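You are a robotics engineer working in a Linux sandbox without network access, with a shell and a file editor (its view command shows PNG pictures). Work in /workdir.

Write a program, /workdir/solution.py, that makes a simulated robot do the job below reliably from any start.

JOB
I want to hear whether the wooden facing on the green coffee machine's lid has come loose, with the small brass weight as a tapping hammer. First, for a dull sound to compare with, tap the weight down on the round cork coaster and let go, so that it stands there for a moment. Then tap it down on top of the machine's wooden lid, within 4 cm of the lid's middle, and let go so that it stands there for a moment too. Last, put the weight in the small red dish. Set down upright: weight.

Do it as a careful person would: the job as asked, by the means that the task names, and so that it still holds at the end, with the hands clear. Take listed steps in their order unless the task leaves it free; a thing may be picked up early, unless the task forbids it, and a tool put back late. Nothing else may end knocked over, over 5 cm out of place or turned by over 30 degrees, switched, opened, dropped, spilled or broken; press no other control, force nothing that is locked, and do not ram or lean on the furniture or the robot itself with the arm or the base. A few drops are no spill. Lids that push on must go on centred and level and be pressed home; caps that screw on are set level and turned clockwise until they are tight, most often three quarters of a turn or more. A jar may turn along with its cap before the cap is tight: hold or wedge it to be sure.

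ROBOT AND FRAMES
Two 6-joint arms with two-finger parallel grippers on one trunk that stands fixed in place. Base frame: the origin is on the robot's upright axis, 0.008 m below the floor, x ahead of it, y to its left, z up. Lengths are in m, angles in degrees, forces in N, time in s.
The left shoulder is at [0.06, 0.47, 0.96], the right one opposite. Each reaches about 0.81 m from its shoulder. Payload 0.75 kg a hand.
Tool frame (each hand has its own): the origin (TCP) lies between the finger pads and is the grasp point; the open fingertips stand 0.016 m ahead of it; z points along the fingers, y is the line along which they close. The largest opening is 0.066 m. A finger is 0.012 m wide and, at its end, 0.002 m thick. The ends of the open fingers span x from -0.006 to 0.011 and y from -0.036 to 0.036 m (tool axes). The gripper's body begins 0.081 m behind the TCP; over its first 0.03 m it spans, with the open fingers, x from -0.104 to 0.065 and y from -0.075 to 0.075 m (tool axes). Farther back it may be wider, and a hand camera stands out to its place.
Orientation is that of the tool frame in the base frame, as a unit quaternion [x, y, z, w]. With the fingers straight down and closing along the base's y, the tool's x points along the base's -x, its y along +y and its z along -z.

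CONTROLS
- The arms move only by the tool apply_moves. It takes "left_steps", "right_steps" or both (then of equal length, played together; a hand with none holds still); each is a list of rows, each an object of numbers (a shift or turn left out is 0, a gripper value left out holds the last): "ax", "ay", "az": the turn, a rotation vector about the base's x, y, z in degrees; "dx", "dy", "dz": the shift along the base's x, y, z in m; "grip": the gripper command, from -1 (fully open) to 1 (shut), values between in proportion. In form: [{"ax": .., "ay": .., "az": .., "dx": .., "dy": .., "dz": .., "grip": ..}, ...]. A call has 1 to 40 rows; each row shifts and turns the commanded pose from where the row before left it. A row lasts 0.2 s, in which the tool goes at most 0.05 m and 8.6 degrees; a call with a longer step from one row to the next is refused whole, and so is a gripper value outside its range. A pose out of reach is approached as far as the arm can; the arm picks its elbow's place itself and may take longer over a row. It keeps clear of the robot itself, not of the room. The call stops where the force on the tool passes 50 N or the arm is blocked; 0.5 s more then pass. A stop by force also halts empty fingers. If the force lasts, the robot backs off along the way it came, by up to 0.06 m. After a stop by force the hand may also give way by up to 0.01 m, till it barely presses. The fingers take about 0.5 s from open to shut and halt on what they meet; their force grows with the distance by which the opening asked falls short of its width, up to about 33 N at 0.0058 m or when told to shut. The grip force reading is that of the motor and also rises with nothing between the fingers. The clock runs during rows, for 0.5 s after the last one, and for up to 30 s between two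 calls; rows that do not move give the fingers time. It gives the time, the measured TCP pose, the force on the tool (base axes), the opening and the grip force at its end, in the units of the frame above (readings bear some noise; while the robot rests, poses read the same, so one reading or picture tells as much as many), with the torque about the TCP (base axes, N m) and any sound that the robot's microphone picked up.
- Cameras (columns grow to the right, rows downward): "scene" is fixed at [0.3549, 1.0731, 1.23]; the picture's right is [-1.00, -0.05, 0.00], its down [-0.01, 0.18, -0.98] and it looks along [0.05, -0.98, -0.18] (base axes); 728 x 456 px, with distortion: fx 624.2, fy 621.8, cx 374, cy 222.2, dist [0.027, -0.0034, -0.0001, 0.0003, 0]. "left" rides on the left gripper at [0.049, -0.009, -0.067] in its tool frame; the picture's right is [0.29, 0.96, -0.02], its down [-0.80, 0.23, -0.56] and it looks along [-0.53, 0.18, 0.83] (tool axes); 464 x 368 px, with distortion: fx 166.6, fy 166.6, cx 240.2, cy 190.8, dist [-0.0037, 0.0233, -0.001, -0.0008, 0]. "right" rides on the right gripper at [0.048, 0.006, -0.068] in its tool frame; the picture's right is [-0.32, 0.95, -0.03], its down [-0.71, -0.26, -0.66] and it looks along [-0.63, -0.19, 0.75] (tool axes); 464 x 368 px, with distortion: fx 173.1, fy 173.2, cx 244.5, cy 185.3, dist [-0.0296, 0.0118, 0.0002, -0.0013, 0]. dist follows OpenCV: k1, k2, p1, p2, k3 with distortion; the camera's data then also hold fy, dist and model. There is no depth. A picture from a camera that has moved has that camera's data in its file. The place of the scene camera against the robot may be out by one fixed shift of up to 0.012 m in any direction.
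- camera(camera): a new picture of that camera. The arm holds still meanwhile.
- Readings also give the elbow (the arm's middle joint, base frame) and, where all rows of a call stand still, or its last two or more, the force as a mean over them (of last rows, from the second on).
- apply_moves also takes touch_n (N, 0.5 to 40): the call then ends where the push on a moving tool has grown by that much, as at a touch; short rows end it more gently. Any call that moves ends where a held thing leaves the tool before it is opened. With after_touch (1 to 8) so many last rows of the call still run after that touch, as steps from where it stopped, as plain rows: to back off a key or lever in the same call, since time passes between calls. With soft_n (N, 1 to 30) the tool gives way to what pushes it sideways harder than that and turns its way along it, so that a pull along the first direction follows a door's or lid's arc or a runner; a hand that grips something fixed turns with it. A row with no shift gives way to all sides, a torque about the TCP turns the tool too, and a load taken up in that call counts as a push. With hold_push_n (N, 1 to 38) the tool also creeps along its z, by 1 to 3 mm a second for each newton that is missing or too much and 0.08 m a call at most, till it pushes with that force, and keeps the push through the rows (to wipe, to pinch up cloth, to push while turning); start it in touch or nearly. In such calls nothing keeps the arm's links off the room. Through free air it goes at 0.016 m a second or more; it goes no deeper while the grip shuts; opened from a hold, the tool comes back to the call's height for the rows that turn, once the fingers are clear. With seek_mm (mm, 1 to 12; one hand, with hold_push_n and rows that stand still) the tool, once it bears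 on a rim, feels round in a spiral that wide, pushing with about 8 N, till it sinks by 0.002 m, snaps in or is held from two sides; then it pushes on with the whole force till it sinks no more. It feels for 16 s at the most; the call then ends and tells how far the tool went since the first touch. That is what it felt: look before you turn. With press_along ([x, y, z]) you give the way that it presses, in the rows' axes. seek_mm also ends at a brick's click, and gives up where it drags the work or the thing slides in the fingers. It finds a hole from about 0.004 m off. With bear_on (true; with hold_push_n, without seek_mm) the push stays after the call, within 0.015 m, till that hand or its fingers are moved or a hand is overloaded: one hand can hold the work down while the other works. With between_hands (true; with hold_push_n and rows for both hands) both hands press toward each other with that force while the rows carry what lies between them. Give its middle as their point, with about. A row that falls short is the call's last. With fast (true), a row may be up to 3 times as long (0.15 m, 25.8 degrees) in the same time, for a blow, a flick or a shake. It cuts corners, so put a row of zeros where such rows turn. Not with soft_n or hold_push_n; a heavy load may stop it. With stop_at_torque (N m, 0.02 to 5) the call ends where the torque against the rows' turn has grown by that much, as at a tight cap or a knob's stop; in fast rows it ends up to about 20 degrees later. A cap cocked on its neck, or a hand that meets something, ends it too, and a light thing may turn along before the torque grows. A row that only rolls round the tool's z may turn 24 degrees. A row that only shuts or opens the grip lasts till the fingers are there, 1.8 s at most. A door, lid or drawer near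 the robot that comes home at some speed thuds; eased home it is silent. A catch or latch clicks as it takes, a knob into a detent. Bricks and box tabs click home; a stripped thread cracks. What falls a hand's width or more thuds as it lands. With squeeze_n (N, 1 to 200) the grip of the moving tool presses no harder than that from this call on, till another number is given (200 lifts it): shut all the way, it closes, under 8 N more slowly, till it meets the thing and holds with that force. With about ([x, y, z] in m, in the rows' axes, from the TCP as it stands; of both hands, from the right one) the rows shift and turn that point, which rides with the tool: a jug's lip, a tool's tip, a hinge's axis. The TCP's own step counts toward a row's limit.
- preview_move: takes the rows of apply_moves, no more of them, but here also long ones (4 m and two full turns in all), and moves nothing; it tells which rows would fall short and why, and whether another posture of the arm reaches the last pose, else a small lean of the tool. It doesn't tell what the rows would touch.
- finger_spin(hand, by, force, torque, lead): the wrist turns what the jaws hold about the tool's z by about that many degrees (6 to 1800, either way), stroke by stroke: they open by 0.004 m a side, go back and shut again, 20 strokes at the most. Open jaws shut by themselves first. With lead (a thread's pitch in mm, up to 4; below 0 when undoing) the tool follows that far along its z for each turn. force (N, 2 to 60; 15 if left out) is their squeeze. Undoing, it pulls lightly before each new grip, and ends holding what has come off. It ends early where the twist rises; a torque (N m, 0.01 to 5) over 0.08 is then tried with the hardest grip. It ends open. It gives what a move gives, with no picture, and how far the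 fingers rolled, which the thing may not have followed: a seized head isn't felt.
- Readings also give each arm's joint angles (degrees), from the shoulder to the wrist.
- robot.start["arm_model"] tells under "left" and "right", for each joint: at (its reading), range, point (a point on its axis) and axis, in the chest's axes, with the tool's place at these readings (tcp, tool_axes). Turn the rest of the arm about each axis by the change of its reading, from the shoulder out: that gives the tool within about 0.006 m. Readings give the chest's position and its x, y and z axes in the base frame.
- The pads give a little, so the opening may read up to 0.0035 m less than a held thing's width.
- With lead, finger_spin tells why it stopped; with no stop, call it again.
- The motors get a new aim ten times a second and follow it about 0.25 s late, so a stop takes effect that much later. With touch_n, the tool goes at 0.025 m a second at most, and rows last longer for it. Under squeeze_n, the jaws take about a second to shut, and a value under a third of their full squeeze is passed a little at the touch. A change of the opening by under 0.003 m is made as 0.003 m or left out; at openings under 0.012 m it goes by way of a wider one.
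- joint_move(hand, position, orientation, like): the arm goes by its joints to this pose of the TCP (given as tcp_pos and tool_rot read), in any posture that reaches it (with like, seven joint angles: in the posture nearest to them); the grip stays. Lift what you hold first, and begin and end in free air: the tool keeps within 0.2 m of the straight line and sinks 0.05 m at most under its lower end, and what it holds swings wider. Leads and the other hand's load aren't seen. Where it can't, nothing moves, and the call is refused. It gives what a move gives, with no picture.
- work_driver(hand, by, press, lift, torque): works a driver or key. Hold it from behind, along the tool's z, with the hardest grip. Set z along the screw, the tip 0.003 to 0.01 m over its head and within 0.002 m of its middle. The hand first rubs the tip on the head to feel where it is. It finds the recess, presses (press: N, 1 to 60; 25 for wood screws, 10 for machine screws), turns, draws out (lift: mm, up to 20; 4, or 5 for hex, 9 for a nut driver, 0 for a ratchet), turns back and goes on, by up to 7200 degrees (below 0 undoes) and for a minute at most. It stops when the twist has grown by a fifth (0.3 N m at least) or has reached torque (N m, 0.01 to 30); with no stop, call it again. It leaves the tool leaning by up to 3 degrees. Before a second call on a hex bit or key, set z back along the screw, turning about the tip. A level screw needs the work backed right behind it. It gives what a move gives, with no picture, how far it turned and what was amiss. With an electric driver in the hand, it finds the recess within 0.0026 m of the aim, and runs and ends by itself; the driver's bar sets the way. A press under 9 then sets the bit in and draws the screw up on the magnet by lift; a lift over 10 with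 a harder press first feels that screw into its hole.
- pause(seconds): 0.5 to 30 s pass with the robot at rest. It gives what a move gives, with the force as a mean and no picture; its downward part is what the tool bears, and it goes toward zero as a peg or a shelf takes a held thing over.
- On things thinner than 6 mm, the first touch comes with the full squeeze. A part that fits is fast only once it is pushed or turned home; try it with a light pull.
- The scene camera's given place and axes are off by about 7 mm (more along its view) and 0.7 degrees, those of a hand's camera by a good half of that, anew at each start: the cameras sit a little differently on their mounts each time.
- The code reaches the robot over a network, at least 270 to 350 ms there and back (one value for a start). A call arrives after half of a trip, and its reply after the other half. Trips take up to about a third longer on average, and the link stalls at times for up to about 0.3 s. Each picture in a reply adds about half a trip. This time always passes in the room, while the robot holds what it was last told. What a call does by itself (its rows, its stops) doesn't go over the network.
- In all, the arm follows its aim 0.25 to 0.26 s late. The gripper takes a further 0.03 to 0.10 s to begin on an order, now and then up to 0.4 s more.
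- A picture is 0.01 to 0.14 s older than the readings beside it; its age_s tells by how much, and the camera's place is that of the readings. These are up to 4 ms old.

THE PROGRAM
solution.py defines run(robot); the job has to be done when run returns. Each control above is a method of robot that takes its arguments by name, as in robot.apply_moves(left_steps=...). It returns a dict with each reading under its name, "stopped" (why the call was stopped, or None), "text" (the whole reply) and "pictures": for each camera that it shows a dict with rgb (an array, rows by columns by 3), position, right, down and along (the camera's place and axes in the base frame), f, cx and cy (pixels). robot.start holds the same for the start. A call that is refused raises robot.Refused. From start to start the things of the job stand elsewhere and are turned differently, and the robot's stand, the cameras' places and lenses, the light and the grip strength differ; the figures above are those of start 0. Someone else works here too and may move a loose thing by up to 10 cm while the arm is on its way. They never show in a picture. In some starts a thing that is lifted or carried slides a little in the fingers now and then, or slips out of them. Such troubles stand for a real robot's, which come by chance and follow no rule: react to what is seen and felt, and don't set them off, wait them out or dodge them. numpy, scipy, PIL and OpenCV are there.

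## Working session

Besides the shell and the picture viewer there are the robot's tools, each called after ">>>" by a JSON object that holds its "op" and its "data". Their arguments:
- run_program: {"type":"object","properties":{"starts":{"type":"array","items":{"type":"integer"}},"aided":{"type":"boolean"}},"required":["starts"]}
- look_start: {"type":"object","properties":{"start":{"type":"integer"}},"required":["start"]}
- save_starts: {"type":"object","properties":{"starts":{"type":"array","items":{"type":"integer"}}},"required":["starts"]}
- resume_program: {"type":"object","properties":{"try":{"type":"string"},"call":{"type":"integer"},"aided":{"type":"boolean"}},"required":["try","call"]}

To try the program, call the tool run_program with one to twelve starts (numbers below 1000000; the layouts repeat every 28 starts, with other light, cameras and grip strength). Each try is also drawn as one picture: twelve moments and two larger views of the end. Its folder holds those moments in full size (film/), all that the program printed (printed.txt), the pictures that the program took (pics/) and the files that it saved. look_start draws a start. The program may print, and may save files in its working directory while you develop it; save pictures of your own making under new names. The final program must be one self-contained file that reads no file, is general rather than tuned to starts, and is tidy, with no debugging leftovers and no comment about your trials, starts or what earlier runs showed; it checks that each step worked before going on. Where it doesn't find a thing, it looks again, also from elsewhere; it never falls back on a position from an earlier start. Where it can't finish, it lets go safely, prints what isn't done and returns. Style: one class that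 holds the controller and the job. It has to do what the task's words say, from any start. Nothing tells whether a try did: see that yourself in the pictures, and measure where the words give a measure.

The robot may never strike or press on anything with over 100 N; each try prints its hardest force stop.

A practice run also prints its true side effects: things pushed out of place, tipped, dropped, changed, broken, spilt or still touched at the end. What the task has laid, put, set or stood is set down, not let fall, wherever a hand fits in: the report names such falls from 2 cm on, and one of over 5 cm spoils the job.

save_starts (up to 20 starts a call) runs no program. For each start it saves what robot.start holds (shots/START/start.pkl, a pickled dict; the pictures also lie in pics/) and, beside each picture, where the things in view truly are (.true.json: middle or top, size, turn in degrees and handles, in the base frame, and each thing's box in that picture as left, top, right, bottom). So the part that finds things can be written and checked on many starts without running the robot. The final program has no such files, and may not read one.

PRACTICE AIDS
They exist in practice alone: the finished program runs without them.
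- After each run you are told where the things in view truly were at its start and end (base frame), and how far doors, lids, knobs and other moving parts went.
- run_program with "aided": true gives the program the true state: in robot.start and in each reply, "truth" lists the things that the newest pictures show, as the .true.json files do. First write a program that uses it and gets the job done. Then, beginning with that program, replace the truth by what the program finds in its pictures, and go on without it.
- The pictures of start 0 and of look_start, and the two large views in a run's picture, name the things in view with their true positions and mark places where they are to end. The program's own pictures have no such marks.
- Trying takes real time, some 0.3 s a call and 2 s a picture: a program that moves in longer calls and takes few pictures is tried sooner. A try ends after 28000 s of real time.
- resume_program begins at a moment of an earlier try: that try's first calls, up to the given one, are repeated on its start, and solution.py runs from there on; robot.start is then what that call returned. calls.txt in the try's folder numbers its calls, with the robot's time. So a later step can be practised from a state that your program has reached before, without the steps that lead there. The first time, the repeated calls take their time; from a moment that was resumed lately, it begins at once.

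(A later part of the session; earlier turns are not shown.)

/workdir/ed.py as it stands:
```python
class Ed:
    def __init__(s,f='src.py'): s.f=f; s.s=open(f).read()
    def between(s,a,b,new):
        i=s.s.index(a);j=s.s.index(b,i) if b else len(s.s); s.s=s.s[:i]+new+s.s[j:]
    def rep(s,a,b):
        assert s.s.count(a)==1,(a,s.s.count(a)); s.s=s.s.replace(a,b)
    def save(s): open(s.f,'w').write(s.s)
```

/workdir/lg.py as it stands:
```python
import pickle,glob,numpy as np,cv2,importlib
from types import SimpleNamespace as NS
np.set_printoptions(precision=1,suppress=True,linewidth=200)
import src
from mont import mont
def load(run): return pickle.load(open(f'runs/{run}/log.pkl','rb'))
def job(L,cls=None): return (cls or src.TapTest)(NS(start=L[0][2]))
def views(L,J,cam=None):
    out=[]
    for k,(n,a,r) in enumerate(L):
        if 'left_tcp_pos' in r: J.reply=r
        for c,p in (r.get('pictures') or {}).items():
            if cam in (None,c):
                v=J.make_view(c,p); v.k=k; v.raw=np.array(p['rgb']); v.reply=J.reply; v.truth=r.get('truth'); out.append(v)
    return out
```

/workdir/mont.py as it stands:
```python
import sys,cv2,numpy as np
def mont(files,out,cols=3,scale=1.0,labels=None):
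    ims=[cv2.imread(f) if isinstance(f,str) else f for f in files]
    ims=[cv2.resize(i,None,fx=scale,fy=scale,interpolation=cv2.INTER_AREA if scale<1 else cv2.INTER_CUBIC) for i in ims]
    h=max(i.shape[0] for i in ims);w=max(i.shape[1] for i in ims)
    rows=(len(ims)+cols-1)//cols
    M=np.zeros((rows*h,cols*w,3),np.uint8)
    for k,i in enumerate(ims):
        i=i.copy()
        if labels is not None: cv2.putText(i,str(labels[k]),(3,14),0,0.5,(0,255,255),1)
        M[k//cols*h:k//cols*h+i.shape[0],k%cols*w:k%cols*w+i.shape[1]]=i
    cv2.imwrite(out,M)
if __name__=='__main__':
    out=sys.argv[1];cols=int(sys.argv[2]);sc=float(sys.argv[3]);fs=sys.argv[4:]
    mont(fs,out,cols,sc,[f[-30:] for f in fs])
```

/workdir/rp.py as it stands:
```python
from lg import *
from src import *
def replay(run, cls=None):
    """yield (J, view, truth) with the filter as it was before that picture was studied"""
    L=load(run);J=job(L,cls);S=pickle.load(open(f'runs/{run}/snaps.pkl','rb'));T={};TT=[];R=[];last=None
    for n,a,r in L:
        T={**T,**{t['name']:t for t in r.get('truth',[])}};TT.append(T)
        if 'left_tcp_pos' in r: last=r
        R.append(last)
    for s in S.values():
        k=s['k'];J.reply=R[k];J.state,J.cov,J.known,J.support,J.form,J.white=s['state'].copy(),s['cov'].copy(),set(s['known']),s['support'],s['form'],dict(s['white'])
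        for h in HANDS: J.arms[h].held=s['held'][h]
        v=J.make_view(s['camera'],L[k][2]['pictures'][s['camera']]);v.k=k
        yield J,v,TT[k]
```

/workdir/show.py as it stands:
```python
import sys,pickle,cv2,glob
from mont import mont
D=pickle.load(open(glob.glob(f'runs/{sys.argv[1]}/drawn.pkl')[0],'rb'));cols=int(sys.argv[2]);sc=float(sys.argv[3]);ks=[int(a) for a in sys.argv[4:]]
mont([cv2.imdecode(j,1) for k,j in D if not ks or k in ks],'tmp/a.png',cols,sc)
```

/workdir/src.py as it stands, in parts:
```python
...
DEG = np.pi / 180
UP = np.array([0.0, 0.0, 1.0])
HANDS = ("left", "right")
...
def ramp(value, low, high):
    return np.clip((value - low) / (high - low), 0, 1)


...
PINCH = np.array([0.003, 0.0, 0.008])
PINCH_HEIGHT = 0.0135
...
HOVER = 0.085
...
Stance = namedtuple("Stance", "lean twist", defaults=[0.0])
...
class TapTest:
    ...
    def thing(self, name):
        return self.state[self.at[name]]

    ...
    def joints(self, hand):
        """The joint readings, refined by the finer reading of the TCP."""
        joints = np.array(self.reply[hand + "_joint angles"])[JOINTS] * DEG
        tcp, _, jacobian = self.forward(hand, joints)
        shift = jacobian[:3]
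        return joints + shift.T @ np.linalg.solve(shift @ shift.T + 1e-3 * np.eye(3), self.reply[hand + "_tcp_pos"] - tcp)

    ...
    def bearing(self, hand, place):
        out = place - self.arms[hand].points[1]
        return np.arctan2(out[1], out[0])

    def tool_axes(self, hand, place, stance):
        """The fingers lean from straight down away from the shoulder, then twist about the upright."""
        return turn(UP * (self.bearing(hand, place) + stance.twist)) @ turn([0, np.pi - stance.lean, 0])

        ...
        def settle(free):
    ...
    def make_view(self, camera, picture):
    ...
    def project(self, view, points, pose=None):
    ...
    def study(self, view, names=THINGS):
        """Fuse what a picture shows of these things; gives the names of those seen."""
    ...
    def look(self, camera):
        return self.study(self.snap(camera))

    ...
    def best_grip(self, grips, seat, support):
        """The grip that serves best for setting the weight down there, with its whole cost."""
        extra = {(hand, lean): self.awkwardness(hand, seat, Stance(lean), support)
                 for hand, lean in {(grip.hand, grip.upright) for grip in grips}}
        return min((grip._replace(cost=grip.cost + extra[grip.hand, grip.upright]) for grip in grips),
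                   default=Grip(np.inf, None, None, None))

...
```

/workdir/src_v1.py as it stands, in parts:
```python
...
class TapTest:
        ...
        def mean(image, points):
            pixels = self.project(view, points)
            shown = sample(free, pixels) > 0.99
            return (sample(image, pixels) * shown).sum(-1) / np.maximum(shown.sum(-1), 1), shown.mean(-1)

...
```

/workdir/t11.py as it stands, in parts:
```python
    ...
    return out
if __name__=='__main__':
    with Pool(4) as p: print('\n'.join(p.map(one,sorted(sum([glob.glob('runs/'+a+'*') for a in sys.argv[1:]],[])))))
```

```bash
cd /workdir && cat > t13.py <<'EOF'
from rp import *
import glob, multiprocessing as mp
np.set_printoptions(precision=1, suppress=True, linewidth=220)
def one(run):
    out = []
    for J, v, T in replay(run):
        if v.camera not in HANDS or v.k < 26: continue
        i = J.at[v.camera + " joints"][0]; b = J.state[i]
        J.cov[i, i] += (2 * DEG) ** 2
        if J.study(v): out.append((J.state[i] - b) / DEG)
    out = np.array(out)
    return run, len(out), round(float(np.sqrt((out ** 2).mean())), 2), out[np.abs(out) > 0.45]
if __name__ == "__main__":
    runs = sorted(p.split("/")[1] for p in glob.glob("runs/01[24]_*/snaps.pkl"))
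    for r in mp.Pool(4).map(one, runs): print(*r)
EOF
nproc; time OMP_NUM_THREADS=1 python3 t13.py
```

```text
2
012_start18 82 0.22 [ 0.5 -0.6  0.7 -0.8 -0.6  0.5]
012_start22 33 0.12 [-0.6]
012_start23 36 0.12 [0.5]
012_start24 36 0.24 [-1.1 -0.5]
012_start25 51 0.11 [-0.5]
012_start26 34 0.21 [-0.5  0.8  0.5]
012_start27 35 0.07 []
012_start33 34 0.16 [-0.7]
014_start58 38 0.38 [-0.5 -1.4  1.2 -0.9  0.5]
014_start59 35 0.14 [-0.5  0.5]
014_start61 38 0.12 [-0.5]
014_start64 118 0.06 []
real	1m4.867s
user	1m47.212s
sys	0m1.699s
```

```bash
cd /workdir && python3 show.py 014_start61 3 0.6 80 83 109; grep -E "^#(13[0-9]|14[0-9]|15[0-7]) " runs/014_start61/notes.txt | cut -c1-200
```

```text
#130 right l:0.83 w:0.72 (n23 s2 r0.2 e-0.6)  | w[ 4.7 -5.4 -1. ]
#130 PLAN counter right cost 7.5 [38.  0. 38.] lid weight [ 315.  -105.   773.6] t 216.3 k 0.999 ([0.563, -0.03, 1.025], 1.009, 0)
#134 right l:0.86 w:0.44  | 
#135 right l:0.86 w:0.44  | 
#138 right l:0.86 (n13 s0 r0.2 e0.1) w:0.29  | l[ 2.8 -7.5 -1.4]
#142 right c:1.00 (n36 s0 r0.1 e-0.0) d:0.98 (n22 s0 r0.2 e-0.2) l:0.63 (n14 s0 r0.4 e0.0) w:0.80 (Mn25 s0 r0.2 e-0.1)  | c[ 2.3 -2.7 -2. ] d[ 3.4 -2.2 -2. ] l[ 2.7 -7.3 -0.9] w[-0.5 -5.3  0.1]
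#142 PLAN counter right cost 7.6 [38.  0. 38.] lid weight [ 315. -105.  774.] t 236.9 k 1.000 ([0.563, -0.03, 1.025], 1.009, 0)
#145 right l:0.85 w:0.72 (n24 s2 r0.3 e-0.3)  | w[ 2.  -4.6 -0.4]
#147 right l:0.88 (n19 s1 r0.3 e-0.1) w:0.73 <+1.13 210> (n36 s1 r0.4 e-0.1)  | l[ 2.1 -6.7 -0.6] w[ 2.5 -5.  -0.2]
#149 right l:0.93 (n17 s1 r0.2 e-0.3) w:0.76 <+1.40 210> (n37 s1 r0.6 e-0.4)  | l[ 2.1 -6.6 -0.5] w[ 2.5 -5.   0.1]
#151 right l:0.92 (n17 s1 r0.2 e-0.2) w:0.75 <+2.06 210> (n40 s1 r0.7 e-0.4)  | l[ 2.3 -6.6 -0.4] w[ 2.8 -4.9  0.1]
#152 pinch [-0.5  0.5 -3.2] F [-8.6, -7.5, -0.4] 0.0659 ([0.563, -0.03, 1.025], 1.009, 0)
#153 pinch [-0.1  0.3  3. ] F [-16.3, -14.6, -5.7] 0.0659 ([0.563, -0.03, 1.025], 1.009, 0)
#154 pinch [-0.4  0.4 -7. ] F [13.4, 10.0, 5.6] 0.0659 ([0.563, -0.03, 1.025], 1.009, 0)
#155 pinch [-1.4 -0.4  3. ] F [23.7, 20.2, 9.7] 0.0659 ([0.563, -0.03, 1.025], 1.009, 0)
#156 pinch [0.2 0.8 3. ] F [-4.3, -4.5, -5.3] 0.0659 ([0.563, -0.03, 1.025], 1.009, 0)
#157 right l:1.00 (n14 s1 r0.2 e-0.2) w:0.81 <+2.49 210> (n45 s1 r0.8 e-0.5)  | l[ 2.5 -6.5 -0.4] w[ 2.7 -4.9  0.2]
```

View /workdir/tmp/a.png

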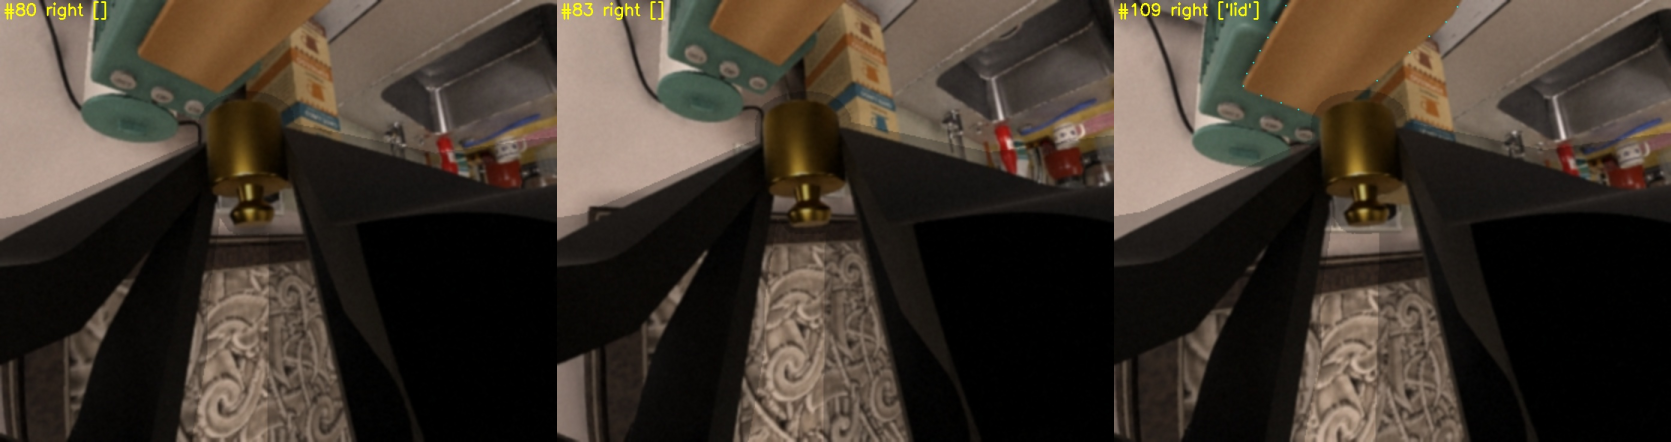

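```bash
cd /workdir && cat > t14.py <<'EOF'
from src import *
import pickle, glob
np.set_printoptions(precision=0, suppress=True, linewidth=220)
rows = []
starts = [pickle.load(open(f"shots/{k}/start.pkl", "rb")) for k in range(40)] + [pickle.load(open("runs/014_start61/log.pkl", "rb"))[0][2]]
for st in starts:
    J = TapTest(SimpleNamespace(start=st))
    for hand in HANDS:
        v = J.make_view(hand, st["pictures"][hand]); out = []
        for lean in (22, 40, 48):
            place = np.array([0.5, 0, 1.0]); s = Stance(lean * DEG); A = J.tool_axes(hand, place, s)
            for f in (0.5, 0.65):
                hd = J.bearing(hand, place); sl = UP - np.tan(s.lean * f) * np.array([np.cos(hd), np.sin(hd), 0])
                for h in (0.085, 0.05, 0.03):
                    out.append(J.project(v, PINCH + (-PINCH_HEIGHT * UP - h * sl) @ A, v.mount)[1])
        rows.append(out)
rows = np.array(rows)
print("61 right", rows[-1])
for q in (0, 5, 25, 50, 100): print(q, np.percentile(rows, q, axis=0))
EOF
python3 t14.py
```

```text
61 right [51. 74. 91. 58. 78. 94. 21. 52. 75. 34. 60. 80.  6. 42. 68. 22. 51. 73.]
0 [51. 74. 91. 58. 78. 94. 21. 52. 75. 34. 60. 80.  6. 42. 68. 22. 51. 73.]
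5 [ 72.  90. 104.  77.  94. 107.  46.  72.  91.  57.  79.  95.  33.  63.  85.  46.  71.  89.]
25 [ 89. 107. 119.  94. 110. 121.  67.  89. 107.  76.  96. 111.  57.  81. 101.  67.  88. 105.]
50 [100. 117. 129. 105. 119. 131.  79. 101. 119.  89. 107. 121.  69.  94. 114.  80. 100. 117.]
100 [129. 143. 154. 133. 146. 156. 112. 131. 144. 120. 135. 147. 104. 124. 140. 113. 130. 143.]
```

```bash
cd /workdir && python3 - <<'EOF'
from ed import Ed
e = Ed()
e.rep("DRIFT = np.array([0.15,", "DRIFT = np.array([0.35,")
e.rep('''LEANS = (-40''', '''BEND = 123 * DEG  # of the wrist, short of its stop
LEANS = (-40''')
e.rep('''        settle([0, 1, 2, 4, 5])
        return joints''', '''        settle([0, 1, 2, 4, 5])
        joints[4] = np.clip(joints[4], -BEND, BEND)
        return joints''')
e.rep('''        before = self.state.copy(), self.cov.copy()
''', '''        before = self.state.copy(), self.cov.copy()
        tolerance = max(1.2, 0.0011 * view.focal[0] / np.linalg.norm(found.pose[:3] - view.position))
''')
e.rep("np.median(np.abs(left)) < 1.2:", "np.median(np.abs(left)) < tolerance:")
e.rep('''        self.state, self.cov = before
        return False
''', '''        self.state, self.cov = before
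        in_place = unchanged and np.linalg.norm(found.pose[:2] - self.thing(name)[:2]) < 0.008
        return in_place and name != "weight" and found.score > convincing
''')
e.rep('''            if name not in self.look(hand) | {"counter"} and name not in self.look(hand):
''', '''            if name not in self.look(hand) | {"counter"} and height < HOVER and name not in self.look(hand):
''')
e.rep("self.bumps, self.blocked = 0, []", "self.bumps, self.failures = 0, []")
e.rep('''            if np.isfinite(cost) and not any(
                    hand == other and np.linalg.norm(foot - place) < 0.02 and np.allclose(stance, tried, atol=7 * DEG)
                    for other, place, tried in self.blocked):
''', '''            for tried, place, penalty in self.failures:
                if hand == tried.hand and np.linalg.norm(foot - place) < 0.02 and np.allclose(stance, tried.stance, atol=7 * DEG):
                    cost += penalty
            if np.isfinite(cost):
''')
e.rep('''        if self.bumps > bumps:
            self.blocked.append((grip.hand, foot, grip.stance))
''', '''        self.failures.append((grip, foot, np.inf if self.bumps > bumps else 1.5))
''')
e.rep('''                cost = first.cost + 6 + far + self.best_grip(onward, seat, target).cost
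''', '''                near_edge = 1.5 * ramp(spot[0], 0.35, 0.28)
                cost = first.cost + 6 + far + near_edge + self.best_grip(onward, seat, target).cost
''')
e.save()
EOF
cat t11.py; time python3 t11.py 012 014 2>&1 | cut -c1-220
```

```text
"""replay the survey of logged runs with the present source"""
import sys,glob,pickle,numpy as np,time
from multiprocessing import Pool
G={}; exec(open('src.py').read()+open('devtail.py').read(),G)
from types import SimpleNamespace as NS
def one(f):
    L=pickle.load(open(f+'/log.pkl','rb'));T={}
    for n,a,r in L[:27]: T.update({t['name']:t for t in r.get('truth',[])})
    cams=[k for k,(n,a,r) in enumerate(L) if n=='camera'][:6]
    class R(G['TapTest']):
        def overlook(s,h,*a): return s.snap(h)
        def set_jaws(s,*a): pass
        def find(s,n): pass
        def snap(s,h):
            k=cams.pop(0);s.reply=[r for n,a,r in L[:k+1] if 'left_tcp_pos' in r][-1];return s.make_view(h,L[k][2]['pictures'][h])
    J=R(NS(start=L[0][2],truth=T));t=time.time();J.survey();J.reply=L[0][2];t=time.time()-t
    out=f"{f[5:]:12s} {'' if len(J.known)==4 else J.known} "+' '.join(n[0]+str(G['Dev'].err(J,n).round(0).astype(int)) for n in ('dish','lid','weight'))
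    m=T.get('coffee machine')
    if m: out+=' yaw%.0f k%.3f'%((np.degrees(J.thing('lid')[3])-m['yaw']+90+180)%360-180,J.thing('lid')[4]-m['size'][2]/.2295)
    out+=f' spots {len(list(J.bare_spots()))} {t:.0f}s'
    foot=J.thing('weight')[:3];sup='counter'
    for tg in ('coaster','lid','dish'):
        try: g,goal=J.plan([g for h in G['HANDS'] for g in J.grips(h,foot,sup,'weight',range(-90,91,30))],tg);out+=f" | {goal[:3]} {g.hand[0]}{np.degrees(g.upright):.0f}{'T' if g.stance.twist else ''} {g.cost:.0f}"
        except G['Unfinished']: out+=' | NOWAY'
        foot,sup=J.seat(tg),tg
    return out
if __name__=='__main__':
    with Pool(4) as p: print('\n'.join(p.map(one,sorted(sum([glob.glob('runs/'+a+'*') for a in sys.argv[1:]],[])))))
012_start18   d[ 12   4 -12] l[15  0 -8] w[ 10   4 -12] yaw-0 k0.030 spots 39 9s | coa l24 0 | lid l36 1 | cou l36 7
012_start22   d[1 1 2] l[ 1 -2  1] w[1 2 2] yaw-1 k0.007 spots 46 8s | coa l40 2 | lid r34 1 | cou r34 7
012_start23   d[ 0 -3  6] l[ 1 -1  5] w[ 3 -2  5] yaw-2 k0.009 spots 37 8s | coa r22 0 | lid r36 1 | cou r36 7
012_start24   d[ 2 -2  8] l[ 3 -1  3] w[3 0 6] yaw-1 k-0.005 spots 37 8s | coa r46 8 | lid r36 1 | cou r22 53
012_start25   d[ 5 -2  7] l[ 4 -2  5] w[ 6 -1  8] yaw-1 k0.003 spots 39 9s | coa r24 0 | lid r42 2 | cou r42 8
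012_start26   d[-3 -3  4] l[-7 -3  0] w[-3 -1  4] yaw-1 k-0.003 spots 47 7s | coa r42 2 | lid l36 1 | cou l36 7
012_start27   d[ 0  0 -2] l[ 2  2 -3] w[ 1 -1 -2] yaw0 k0.011 spots 42 7s | coa l22 0 | lid l48 4 | cou l46 12
012_start33   d[ 8  8 -5] l[8 1 0] w[ 8  6 -5] yaw-1 k0.036 spots 29 8s | coa r22 0 | lid r42 2 | cou r42 8
014_start58   d[ 6 -7 -6] l[ 8 -9 -3] w[ 3 -8 -6] yaw0 k0.023 spots 49 7s | coa l22 0 | lid r34 4 | cou r34 7
014_start59   d[0 0 5] l[0 0 2] w[2 1 4] yaw-1 k0.002 spots 34 8s | coa r28 0 | lid r40 2 | cou r40 8
014_start61   d[ 8  1 -4] l[ 9 -4 -1] w[ 9  0 -4] yaw-0 k0.028 spots 30 8s | coa r22 0 | lid r40 2 | cou r40 8
014_start64   d[ 6 13 -3] l[8 8 0] w[ 6 10 -3] yaw-0 k0.032 spots 39 7s | coa r14 4 | lid r30T 7 | cou r30 6
real	0m36.003s
user	1m7.410s
sys	0m3.305s
```

```bash
cd /workdir && diff src_v3.py src.py | grep -c '^>' && grep -n "near_edge\|BEND\|tolerance\|in_place\|self.failures\|height < HOVER\|straight = " src.py | cut -c1-140; cat src.py devtail.py > solution.py; python3 -c "import solution" && ls runs | tail -3
```

```text
20
123:BEND = 123 * DEG  # of the wrist, short of its stop
151:        self.bumps, self.failures = 0, []
317:        joints[4] = np.clip(joints[4], -BEND, BEND)
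673:        tolerance = max(1.2, 0.0011 * view.focal[0] / np.linalg.norm(found.pose[:3] - view.position))
693:                if surprise < 20 and np.median(np.abs(left)) < tolerance:
700:        in_place = unchanged and np.linalg.norm(found.pose[:2] - self.thing(name)[:2]) < 0.008
701:        return in_place and name != "weight" and found.score > convincing
818:            for tried, place, penalty in self.failures:
850:                near_edge = 1.5 * ramp(spot[0], 0.35, 0.28)
851:                cost = first.cost + 6 + far + near_edge + self.best_grip(onward, seat, target).cost
891:            if name not in self.look(hand) | {"counter"} and height < HOVER and name not in self.look(hand):
906:        straight = self.arms[hand].held is not None and self.room(hand, up) > min(0.025, self.room(hand, back) - 0.002)
1012:        self.failures.append((grip, foot, np.inf if self.bumps > bumps else 1.5))
014_start59
014_start61
014_start64
```

>>> {"op": "run_program", "data": {"starts": [40,41,42,43,44,45,47,48,49,58], "aided": true}}

```text
start 40: the program ran to its end; ended at 293 s after 180 calls; force stops 0; side effects: none; picture: runs/015_start40/film.png
truly, at the start (base frame, m): hundred gram weight middle [0.331, 0.149, 0.845], turned 95.0 degrees; cork coaster middle [0.358, -0.069, 0.832], turned -35.0 degrees; coffee machine middle [0.65, 0.006, 0.949], turned -101.0 degrees; garlic dish middle [0.599, 0.176, 0.846], turned 40.0 degrees; pantry door latch bolt middle [0.253, -0.752, 1.032], slid to -0.0 (shut 0.0, open 0.013); pantry door handle middle [0.32, -0.792, 1.032], turned to -0.0 degrees (shut 0.0, open 38.0); kettle lid middle [0.592, -0.171, 1.047], turned to -0.0 degrees (shut 0.0, open 82.0); dishwasher programme dial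 middle [0.264, 0.26, 0.771], turned to 0.0 degrees (shut 0.0, open 120.0)
truly, at the end (base frame, m): hundred gram weight middle [0.598, 0.177, 0.852], turned 120.0 degrees; cork coaster middle [0.362, -0.072, 0.832], turned -35.0 degrees; coffee machine middle [0.65, 0.006, 0.949], turned -101.0 degrees; garlic dish middle [0.598, 0.177, 0.846], turned 40.0 degrees; pantry door latch bolt middle [0.253, -0.752, 1.032], slid to -0.0 (shut 0.0, open 0.013); pantry door handle middle [0.32, -0.792, 1.032], turned to -0.0 degrees (shut 0.0, open 38.0); kettle lid middle [0.592, -0.171, 1.047], turned to -0.0 degrees (shut 0.0, open 82.0)
truly, parts that move: pantry door latch bolt slides from 0 (shut) to 13 (open) mm: -0 at the start, -0 to -0 on the way, -0 at the end; pantry door handle turns from 0 (shut) to 38 (open) degrees: -0 at the start, -0 to -0 on the way, -0 at the end; kettle lid turns from 0 (shut) to 82 (open) degrees: -0 at the start, -0 to -0 on the way, -0 at the end; dishwasher programme dial turns from 0 (shut) to 120 (open) degrees: 0 at the start, 0 to 0 on the way, 0 at the end; capsule lid turns from 0 (shut) to 85 (open) degrees: -0 at the start, -0 to -0 on the way, -0 at the end; kettle switch turns from 0 (shut) to 14 (open) degrees: 0 at the start, 0 to 0 on the way, 0 at the end; coffee machine lungo button slides from 0 (shut) to 3 (open) mm: -0 at the start, -0 to -0 on the way, -0 at the end; coffee machine espresso button slides from 0 (shut) to 3 (open) mm: -0 at the start, -0 to -0 on the way, -0 at the end
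The weight slipped out of the fingers.
Set down and let go: coaster.
Set down and let go: lid.
Set down and let go: dish.

start 41: the program ran to its end; ended at 709 s after 392 calls; force stops 0; side effects: none; picture: runs/015_start41/film.png
truly, at the start (base frame, m): hundred gram weight middle [0.424, -0.007, 0.805], turned 61.0 degrees; cork coaster middle [0.375, -0.216, 0.792], turned -51.0 degrees; coffee machine middle [0.623, -0.125, 0.903], turned -102.0 degrees; garlic dish middle [0.351, 0.118, 0.805], turned -154.0 degrees; capsule lid middle [0.56, -0.112, 1.02], turned to -0.0 degrees (shut 0.0, open 85.0); kettle lid middle [0.567, -0.293, 0.997], turned to -0.0 degrees (shut 0.0, open 82.0); coffee machine lungo button middle [0.656, -0.161, 1.02], slid to -0.0 (shut 0.0, open 0.003); coffee machine espresso button middle [0.662, -0.133, 1.02], slid to -0.0 (shut 0.0, open 0.003); coffee machine power button middle [0.668, -0.104, 1.02], slid to -0.0 (shut 0.0, open 0.003); kettle switch middle [0.507, -0.214, 0.824], turned to 0.0 degrees (shut 0.0, open 14.0); glass kettle middle [0.549, -0.268, 0.903], turned 128.0 degrees
truly, at the end (base frame, m): hundred gram weight middle [0.347, 0.102, 0.811], turned -104.0 degrees; cork coaster middle [0.349, -0.225, 0.792], turned -49.0 degrees; coffee machine middle [0.624, -0.126, 0.903], turned -101.0 degrees; garlic dish middle [0.348, 0.101, 0.805], turned -151.0 degrees; kettle lid middle [0.567, -0.293, 0.997], turned to -0.0 degrees (shut 0.0, open 82.0); pantry door latch bolt middle [0.24, -0.845, 0.982], slid to -0.0 (shut 0.0, open 0.012); glass kettle middle [0.549, -0.268, 0.903], turned 128.0 degrees
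truly, parts that move: capsule lid turns from 0 (shut) to 85 (open) degrees: -0 at the start, -0 to -0 on the way, -0 at the end; kettle lid turns from 0 (shut) to 82 (open) degrees: -0 at the start, -0 to -0 on the way, -0 at the end; coffee machine lungo button slides from 0 (shut) to 3 (open) mm: -0 at the start, -0 to -0 on the way, -0 at the end; coffee machine espresso button slides from 0 (shut) to 3 (open) mm: -0 at the start, -0 to -0 on the way, -0 at the end; coffee machine power button slides from 0 (shut) to 3 (open) mm: -0 at the start, -0 to -0 on the way, -0 at the end; kettle switch turns from 0 (shut) to 14 (open) degrees: 0 at the start, 0 to 0 on the way, 0 at the end; dishwasher programme dial turns from 0 (shut) to 120 (open) degrees: 0 at the start, 0 to 0 on the way, 0 at the end; dishwasher start button slides from 0 (shut) to 3 (open) mm: -0 at the start, -0 to -0 on the way, -0 at the end
The weight slipped out of the fingers.
Set down and let go: coaster.
The weight slipped out of the fingers.
Set down and let go: lid.
The weight slipped out of the fingers.
Set down and let go: dish.

start 42: the program ran to its end; ended at 351 s after 201 calls; force stops 0; side effects: none; picture: runs/015_start42/film.png
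truly, at the start (base frame, m): hundred gram weight middle [0.289, 0.077, 0.816], turned 55.0 degrees; cork coaster middle [0.309, -0.091, 0.803], turned 173.0 degrees; coffee machine middle [0.617, 0.037, 0.915], turned -93.0 degrees; garlic dish middle [0.55, 0.184, 0.816], turned 114.0 degrees; pantry door latch bolt middle [0.338, -0.742, 0.995], slid to -0.0 (shut 0.0, open 0.012); capsule lid middle [0.551, 0.041, 1.034], turned to -0.0 degrees (shut 0.0, open 85.0); pantry door handle middle [0.408, -0.771, 0.996], turned to -0.0 degrees (shut 0.0, open 38.0); coffee machine power button middle [0.659, 0.064, 1.034], slid to -0.0 (shut 0.0, open 0.003); coffee machine espresso button middle [0.657, 0.034, 1.034], slid to -0.0 (shut 0.0, open 0.003); coffee machine lungo button middle [0.655, 0.005, 1.034], slid to -0.0 (shut 0.0, open 0.003)
truly, at the end (base frame, m): hundred gram weight middle [0.549, 0.185, 0.822], turned 91.0 degrees; cork coaster middle [0.309, -0.09, 0.803], turned 173.0 degrees; coffee machine middle [0.617, 0.037, 0.915], turned -93.0 degrees; garlic dish middle [0.549, 0.184, 0.816], turned 114.0 degrees; pantry door latch bolt middle [0.338, -0.742, 0.995], slid to -0.0 (shut 0.0, open 0.012); pantry door handle middle [0.408, -0.771, 0.996], turned to -0.0 degrees (shut 0.0, open 38.0)
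truly, parts that move: pantry door latch bolt slides from 0 (shut) to 12 (open) mm: -0 at the start, -0 to -0 on the way, -0 at the end; capsule lid turns from 0 (shut) to 85 (open) degrees: -0 at the start, -0 to -0 on the way, -0 at the end; pantry door handle turns from 0 (shut) to 38 (open) degrees: -0 at the start, -0 to -0 on the way, -0 at the end; coffee machine power button slides from 0 (shut) to 3 (open) mm: -0 at the start, -0 to -0 on the way, -0 at the end; coffee machine espresso button slides from 0 (shut) to 3 (open) mm: -0 at the start, -0 to -0 on the way, -0 at the end; coffee machine lungo button slides from 0 (shut) to 3 (open) mm: -0 at the start, -0 to -0 on the way, -0 at the end; kettle lid turns from 0 (shut) to 82 (open) degrees: -0 at the start, -0 to -0 on the way, -0 at the end; kettle switch turns from 0 (shut) to 14 (open) degrees: 0 at the start, 0 to 0 on the way, 0 at the end
Set down and let go: coaster.
The weight slipped out of the fingers.
Set down and let go: lid.
Set down and let go: dish.

start 43: the program ran to its end; ended at 311 s after 176 calls; force stops 0; side effects: none; picture: runs/015_start43/film.png
truly, at the start (base frame, m): hundred gram weight middle [0.338, 0.119, 0.843], turned 167.0 degrees; cork coaster middle [0.394, -0.056, 0.83], turned 44.0 degrees; coffee machine middle [0.66, -0.103, 0.946], turned -91.0 degrees; garlic dish middle [0.574, 0.064, 0.844], turned 107.0 degrees; kettle lid middle [0.635, -0.286, 1.043], turned to -0.0 degrees (shut 0.0, open 82.0); tap spout middle [0.658, 0.652, 1.09], turned to 0.0 degrees (shut 0.0, open 60.0)
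truly, at the end (base frame, m): hundred gram weight middle [0.571, 0.069, 0.85], turned -164.0 degrees; cork coaster middle [0.394, -0.057, 0.83], turned 44.0 degrees; coffee machine middle [0.66, -0.103, 0.946], turned -91.0 degrees; garlic dish middle [0.572, 0.067, 0.844], turned 107.0 degrees; kettle lid middle [0.635, -0.286, 1.043], turned to -0.0 degrees (shut 0.0, open 82.0); tap spout middle [0.658, 0.652, 1.09], turned to 0.0 degrees (shut 0.0, open 60.0)
truly, parts that move: kettle lid turns from 0 (shut) to 82 (open) degrees: -0 at the start, -0 to -0 on the way, -0 at the end; tap spout turns from 0 (shut) to 60 (open) degrees: 0 at the start, 0 to 0 on the way, 0 at the end; capsule lid turns from 0 (shut) to 85 (open) degrees: -0 at the start, -0 to -0 on the way, -0 at the end; kettle switch turns from 0 (shut) to 14 (open) degrees: 0 at the start, 0 to 0 on the way, 0 at the end; coffee machine lungo button slides from 0 (shut) to 3 (open) mm: -0 at the start, -0 to -0 on the way, -0 at the end; coffee machine espresso button slides from 0 (shut) to 3 (open) mm: -0 at the start, -0 to -0 on the way, -0 at the end; coffee machine power button slides from 0 (shut) to 3 (open) mm: -0 at the start, -0 to -0 on the way, -0 at the end; dishwasher programme dial turns from 0 (shut) to 120 (open) degrees: 0 at the start, 0 to 0 on the way, 0 at the end
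Set down and let go: coaster.
Set down and let go: lid.
Set down and let go: dish.

start 44: the program ran to its end; ended at 266 s after 168 calls; force stops 0; side effects: none; picture: runs/015_start44/film.png
truly, at the start (base frame, m): hundred gram weight middle [0.337, 0.016, 0.817], turned 98.0 degrees; cork coaster middle [0.36, -0.106, 0.804], turned -1.0 degrees; coffee machine middle [0.62, 0.034, 0.917], turned -84.0 degrees; garlic dish middle [0.407, 0.184, 0.818], turned 87.0 degrees; capsule lid middle [0.555, 0.027, 1.036], turned to -0.0 degrees (shut 0.0, open 85.0); pantry door latch bolt middle [0.236, -0.765, 0.998], slid to -0.0 (shut 0.0, open 0.012); pantry door handle middle [0.301, -0.806, 0.998], turned to -0.0 degrees (shut 0.0, open 38.0); kettle lid middle [0.577, -0.209, 1.012], turned to -0.0 degrees (shut 0.0, open 82.0); coffee machine power button middle [0.657, 0.067, 1.036], slid to -0.0 (shut 0.0, open 0.003); coffee machine espresso button middle [0.66, 0.038, 1.036], slid to -0.0 (shut 0.0, open 0.003); coffee machine lungo button middle [0.663, 0.009, 1.036], slid to -0.0 (shut 0.0, open 0.003)
truly, at the end (base frame, m): hundred gram weight middle [0.409, 0.182, 0.824], turned 115.0 degrees; cork coaster middle [0.36, -0.103, 0.804], turned -1.0 degrees; coffee machine middle [0.62, 0.034, 0.917], turned -84.0 degrees; garlic dish middle [0.407, 0.184, 0.818], turned 87.0 degrees; pantry door latch bolt middle [0.236, -0.765, 0.998], slid to -0.0 (shut 0.0, open 0.012); pantry door handle middle [0.301, -0.806, 0.998], turned to -0.0 degrees (shut 0.0, open 38.0); kettle lid middle [0.577, -0.209, 1.012], turned to -0.0 degrees (shut 0.0, open 82.0)
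truly, parts that move: capsule lid turns from 0 (shut) to 85 (open) degrees: -0 at the start, -0 to -0 on the way, -0 at the end; pantry door latch bolt slides from 0 (shut) to 12 (open) mm: -0 at the start, -0 to -0 on the way, -0 at the end; pantry door handle turns from 0 (shut) to 38 (open) degrees: -0 at the start, -0 to -0 on the way, -0 at the end; kettle lid turns from 0 (shut) to 82 (open) degrees: -0 at the start, -0 to -0 on the way, -0 at the end; coffee machine power button slides from 0 (shut) to 3 (open) mm: -0 at the start, -0 to -0 on the way, -0 at the end; coffee machine espresso button slides from 0 (shut) to 3 (open) mm: -0 at the start, -0 to -0 on the way, -0 at the end; coffee machine lungo button slides from 0 (shut) to 3 (open) mm: -0 at the start, -0 to -0 on the way, -0 at the end; kettle switch turns from 0 (shut) to 14 (open) degrees: 0 at the start, 0 to 0 on the way, 0 at the end
Set down and let go: coaster.
Set down and let go: lid.
Set down and let go: dish.

start 45: the program ran to its end; ended at 324 s after 194 calls; force stops 0; side effects: none; picture: runs/015_start45/film.png
truly, at the start (base frame, m): hundred gram weight middle [0.29, 0.103, 0.819], turned 43.0 degrees; cork coaster middle [0.28, -0.128, 0.806], turned 127.0 degrees; coffee machine middle [0.59, -0.078, 0.92], turned -98.0 degrees; garlic dish middle [0.556, 0.077, 0.82], turned -171.0 degrees; kettle lid middle [0.544, -0.252, 1.015], turned to -0.0 degrees (shut 0.0, open 82.0); pantry door latch bolt middle [0.246, -0.834, 1.0], slid to -0.0 (shut 0.0, open 0.012); pantry door handle middle [0.314, -0.869, 1.001], turned to -0.0 degrees (shut 0.0, open 38.0); tap spout middle [0.678, 0.653, 1.061], turned to 0.0 degrees (shut 0.0, open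 60.0); glass kettle middle [0.523, -0.229, 0.92], turned 131.0 degrees
truly, at the end (base frame, m): hundred gram weight middle [0.558, 0.075, 0.826], turned 51.0 degrees; cork coaster middle [0.281, -0.132, 0.806], turned 127.0 degrees; coffee machine middle [0.59, -0.078, 0.92], turned -98.0 degrees; garlic dish middle [0.555, 0.077, 0.82], turned -171.0 degrees; kettle lid middle [0.544, -0.252, 1.015], turned to -0.0 degrees (shut 0.0, open 82.0); pantry door latch bolt middle [0.246, -0.834, 1.0], slid to -0.0 (shut 0.0, open 0.012); pantry door handle middle [0.314, -0.869, 1.001], turned to -0.0 degrees (shut 0.0, open 38.0); glass kettle middle [0.523, -0.229, 0.92], turned 131.0 degrees
truly, parts that move: kettle lid turns from 0 (shut) to 82 (open) degrees: -0 at the start, -0 to -0 on the way, -0 at the end; pantry door latch bolt slides from 0 (shut) to 12 (open) mm: -0 at the start, -0 to -0 on the way, -0 at the end; pantry door handle turns from 0 (shut) to 38 (open) degrees: -0 at the start, -0 to -0 on the way, -0 at the end; tap spout turns from 0 (shut) to 60 (open) degrees: 0 at the start, 0 to 0 on the way, 0 at the end; capsule lid turns from 0 (shut) to 85 (open) degrees: -0 at the start, -0 to -0 on the way, -0 at the end; coffee machine lungo button slides from 0 (shut) to 3 (open) mm: -0 at the start, -0 to -0 on the way, -0 at the end; kettle switch turns from 0 (shut) to 14 (open) degrees: 0 at the start, 0 to 0 on the way, 0 at the end; coffee machine espresso button slides from 0 (shut) to 3 (open) mm: -0 at the start, -0 to -0 on the way, -0 at the end
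Set down and let go: coaster.
The weight slipped out of the fingers.
Set down and let go: lid.
Set down and let go: dish.

start 47: the program ran to its end; ended at 304 s after 170 calls; force stops 0; side effects: none; picture: runs/015_start47/film.png
truly, at the start (base frame, m): hundred gram weight middle [0.335, 0.026, 0.842], turned 27.0 degrees; cork coaster middle [0.341, -0.232, 0.828], turned 60.0 degrees; coffee machine middle [0.646, -0.038, 0.945], turned -95.0 degrees; garlic dish middle [0.469, 0.095, 0.842], turned 131.0 degrees; kettle lid middle [0.642, -0.289, 1.042], turned to -0.0 degrees (shut 0.0, open 82.0)
truly, at the end (base frame, m): hundred gram weight middle [0.466, 0.098, 0.848], turned 42.0 degrees; cork coaster middle [0.342, -0.233, 0.828], turned 60.0 degrees; coffee machine middle [0.646, -0.038, 0.945], turned -95.0 degrees; garlic dish middle [0.467, 0.098, 0.842], turned 134.0 degrees; kettle lid middle [0.642, -0.289, 1.042], turned to -0.0 degrees (shut 0.0, open 82.0)
truly, parts that move: kettle lid turns from 0 (shut) to 82 (open) degrees: -0 at the start, -0 to -0 on the way, -0 at the end; capsule lid turns from 0 (shut) to 85 (open) degrees: -0 at the start, -0 to -0 on the way, -0 at the end; kettle switch turns from 0 (shut) to 14 (open) degrees: 0 at the start, 0 to 0 on the way, 0 at the end; coffee machine espresso button slides from 0 (shut) to 3 (open) mm: -0 at the start, -0 to -0 on the way, -0 at the end; dishwasher start button slides from 0 (shut) to 3 (open) mm: -0 at the start, -0 to -0 on the way, -0 at the end; coffee machine lungo button slides from 0 (shut) to 3 (open) mm: -0 at the start, -0 to -0 on the way, -0 at the end; coffee machine power button slides from 0 (shut) to 3 (open)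 mm: -0 at the start, -0 to -0 on the way, -0 at the end; dishwasher power button slides from 0 (shut) to 3 (open) mm: -0 at the start, -0 to -0 on the way, -0 at the end
Set down and let go: coaster.
Set down and let go: lid.
Set down and let go: dish.

start 48: the program ran to its end; ended at 287 s after 170 calls; force stops 0; side effects: none; picture: runs/015_start48/film.png
truly, at the start (base frame, m): hundred gram weight middle [0.302, 0.157, 0.839], turned -163.0 degrees; cork coaster middle [0.346, 0.038, 0.826], turned -73.0 degrees; coffee machine middle [0.642, -0.082, 0.943], turned -103.0 degrees; garlic dish middle [0.543, 0.168, 0.84], turned -79.0 degrees; kettle lid middle [0.578, -0.257, 1.041], turned to -0.0 degrees (shut 0.0, open 82.0); pantry door handle middle [0.284, -0.867, 1.026], turned to -0.0 degrees (shut 0.0, open 38.0); glass kettle middle [0.56, -0.231, 0.943], turned 126.0 degrees
truly, at the end (base frame, m): hundred gram weight middle [0.544, 0.166, 0.846], turned -146.0 degrees; cork coaster middle [0.346, 0.039, 0.826], turned -73.0 degrees; coffee machine middle [0.642, -0.082, 0.943], turned -103.0 degrees; garlic dish middle [0.545, 0.166, 0.84], turned -79.0 degrees; kettle lid middle [0.578, -0.257, 1.041], turned to -0.0 degrees (shut 0.0, open 82.0); pantry door latch bolt middle [0.218, -0.824, 1.025], slid to -0.0 (shut 0.0, open 0.013); pantry door handle middle [0.284, -0.867, 1.026], turned to -0.0 degrees (shut 0.0, open 38.0); glass kettle middle [0.56, -0.231, 0.943], turned 126.0 degrees
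truly, parts that move: kettle lid turns from 0 (shut) to 82 (open) degrees: -0 at the start, -0 to -0 on the way, -0 at the end; pantry door handle turns from 0 (shut) to 38 (open) degrees: -0 at the start, -0 to -0 on the way, -0 at the end; capsule lid turns from 0 (shut) to 85 (open) degrees: -0 at the start, -0 to -0 on the way, -0 at the end; kettle switch turns from 0 (shut) to 14 (open) degrees: 0 at the start, 0 to 0 on the way, 0 at the end; coffee machine lungo button slides from 0 (shut) to 3 (open) mm: -0 at the start, -0 to -0 on the way, -0 at the end; coffee machine espresso button slides from 0 (shut) to 3 (open) mm: -0 at the start, -0 to -0 on the way, -0 at the end; coffee machine power button slides from 0 (shut) to 3 (open) mm: -0 at the start, -0 to -0 on the way, -0 at the end; dishwasher start button slides from 0 (shut) to 3 (open) mm: -0 at the start, -0 to -0 on the way, -0 at the end
Set down and let go: coaster.
Set down and let go: lid.
Set down and let go: dish.

start 49: the program ran to its end; ended at 251 s after 155 calls; force stops 0; side effects: weight tipped; weight on the floor; weight was dropped, not set down; picture: runs/015_start49/film.png
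truly, at the start (base frame, m): hundred gram weight middle [0.403, 0.116, 0.825], turned 40.0 degrees; cork coaster middle [0.333, -0.008, 0.812], turned 74.0 degrees; coffee machine middle [0.659, 0.026, 0.927], turned -91.0 degrees; garlic dish middle [0.404, 0.253, 0.826], turned -21.0 degrees; pantry door latch bolt middle [0.409, -0.779, 1.008], slid to -0.0 (shut 0.0, open 0.012); capsule lid middle [0.592, 0.027, 1.047], turned to -0.0 degrees (shut 0.0, open 85.0); pantry door handle middle [0.482, -0.806, 1.009], turned to -0.0 degrees (shut 0.0, open 38.0)
truly, at the end (base frame, m): cork coaster middle [0.334, -0.008, 0.812], turned 74.0 degrees; coffee machine middle [0.659, 0.026, 0.927], turned -91.0 degrees; garlic dish middle [0.404, 0.253, 0.826], turned -21.0 degrees; pantry door latch bolt middle [0.409, -0.779, 1.008], slid to -0.0 (shut 0.0, open 0.012); pantry door handle middle [0.482, -0.806, 1.009], turned to -0.0 degrees (shut 0.0, open 38.0)
truly, parts that move: pantry door latch bolt slides from 0 (shut) to 12 (open) mm: -0 at the start, -0 to -0 on the way, -0 at the end; capsule lid turns from 0 (shut) to 85 (open) degrees: -0 at the start, -0 to -0 on the way, -0 at the end; pantry door handle turns from 0 (shut) to 38 (open) degrees: -0 at the start, -0 to -0 on the way, -0 at the end; kettle lid turns from 0 (shut) to 82 (open) degrees: -0 at the start, -0 to -0 on the way, -0 at the end; kettle switch turns from 0 (shut) to 14 (open) degrees: 0 at the start, 0 to 0 on the way, 0 at the end; coffee machine lungo button slides from 0 (shut) to 3 (open) mm: -0 at the start, -0 to -0 on the way, -0 at the end; coffee machine espresso button slides from 0 (shut) to 3 (open) mm: -0 at the start, -0 to -0 on the way, -0 at the end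; dishwasher start button slides from 0 (shut) to 3 (open) mm: -0 at the start, -0 to -0 on the way, -0 at the end
Set down and let go: coaster.
Set down and let go: lid.
The weight slipped out of the fingers.
Not done: dish (the weight is not to be seen).

start 58: the program ran to its end; ended at 417 s after 239 calls; force stops 0; side effects: none; picture: runs/015_start58/film.png
truly, at the start (base frame, m): hundred gram weight middle [0.3, 0.116, 0.8], turned -163.0 degrees; cork coaster middle [0.288, -0.093, 0.788], turned 79.0 degrees; coffee machine middle [0.619, -0.046, 0.899], turned -97.0 degrees; garlic dish middle [0.538, 0.11, 0.801], turned 143.0 degrees; capsule lid middle [0.554, -0.039, 1.016], turned to -0.0 degrees (shut 0.0, open 85.0); kettle lid middle [0.578, -0.219, 0.993], turned to -0.0 degrees (shut 0.0, open 82.0); coffee machine lungo button middle [0.655, -0.079, 1.016], slid to -0.0 (shut 0.0, open 0.003); coffee machine espresso button middle [0.658, -0.051, 1.016], slid to -0.0 (shut 0.0, open 0.003); kettle switch middle [0.511, -0.146, 0.82], turned to 0.0 degrees (shut 0.0, open 14.0); coffee machine power button middle [0.662, -0.022, 1.016], slid to -0.0 (shut 0.0, open 0.003); dishwasher start button middle [0.239, 0.119, 0.731], slid to -0.0 (shut 0.0, open 0.003); dishwasher programme dial middle [0.232, 0.166, 0.729], turned to 0.0 degrees (shut 0.0, open 120.0)
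truly, at the end (base frame, m): hundred gram weight middle [0.538, 0.11, 0.807], turned 103.0 degrees; cork coaster middle [0.288, -0.093, 0.788], turned 79.0 degrees; coffee machine middle [0.619, -0.046, 0.899], turned -97.0 degrees; garlic dish middle [0.538, 0.11, 0.801], turned 143.0 degrees; pantry door latch bolt middle [0.299, -0.798, 0.978], slid to -0.0 (shut 0.0, open 0.012); pantry door handle middle [0.366, -0.831, 0.979], turned to -0.0 degrees (shut 0.0, open 38.0); kettle lid middle [0.578, -0.219, 0.993], turned to -0.0 degrees (shut 0.0, open 82.0)
truly, parts that move: capsule lid turns from 0 (shut) to 85 (open) degrees: -0 at the start, -0 to -0 on the way, -0 at the end; kettle lid turns from 0 (shut) to 82 (open) degrees: -0 at the start, -0 to -0 on the way, -0 at the end; coffee machine lungo button slides from 0 (shut) to 3 (open) mm: -0 at the start, -0 to -0 on the way, -0 at the end; coffee machine espresso button slides from 0 (shut) to 3 (open) mm: -0 at the start, -0 to -0 on the way, -0 at the end; kettle switch turns from 0 (shut) to 14 (open) degrees: 0 at the start, 0 to 0 on the way, 0 at the end; coffee machine power button slides from 0 (shut) to 3 (open) mm: -0 at the start, -0 to -0 on the way, -0 at the end; dishwasher start button slides from 0 (shut) to 3 (open) mm: -0 at the start, -0 to -0 on the way, -0 at the end; dishwasher programme dial turns from 0 (shut) to 120 (open) degrees: 0 at the start, 0 to 0 on the way, 0 at the end
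Set down and let go: coaster.
Set down and let go: lid.
The weight slipped out of the fingers.
Set down and let go: dish.
```

```bash
cd /workdir && cat > slips.py <<'EOF'
import sys, glob, pickle, numpy as np
np.set_printoptions(precision=3, suppress=True)
for f in sorted(sum([glob.glob(f"runs/{a}*/log.pkl") for a in sys.argv[1:]], [])):
    L = pickle.load(open(f, "rb"))
    W = [next((t for t in r.get("truth", []) if t["name"] == "hundred gram weight"), None) for _, _, r in L]
    z0 = next((w for w in W if w), {"foot_top_z": [0]})["foot_top_z"][0]
    for k, (n, a, r) in enumerate(L):
        if "left the tool" in r["text"]:
            h = "left" if "left_steps" in a else "right"
            p0 = [x for _, _, x in L[:k] if h + "_tcp_pos" in x][-1][h + "_tcp_pos"]
            later = [w for w in W[k + 4:k + 14] if w]
            print(f.split("/")[1], k, h[0], "row", r["text"].split("stopped in row ")[1].split(" ")[0], "/", len(a[h + "_steps"]),
                  "from", np.array(p0) - [0, 0, z0], "at", np.array(r[h + "_tcp_pos"]) - [0, 0, z0], "w", r[h + "_width"],
                  "->", (np.array(later[-1]["centre"]) - [0, 0, z0], later[-1]["tilt"]) if later else "gone")
EOF
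python3 slips.py 0 | sed 's/array//'
```

```text
Traceback (most recent call last):
  File "/workdir/slips.py", line 5, in <module>
    W = [next((t for t in r.get("truth", []) if t["name"] == "hundred gram weight"), None) for _, _, r in L]
                                                                                               ^^^^^^^
ValueError: not enough values to unpack (expected 3, got 2)
```

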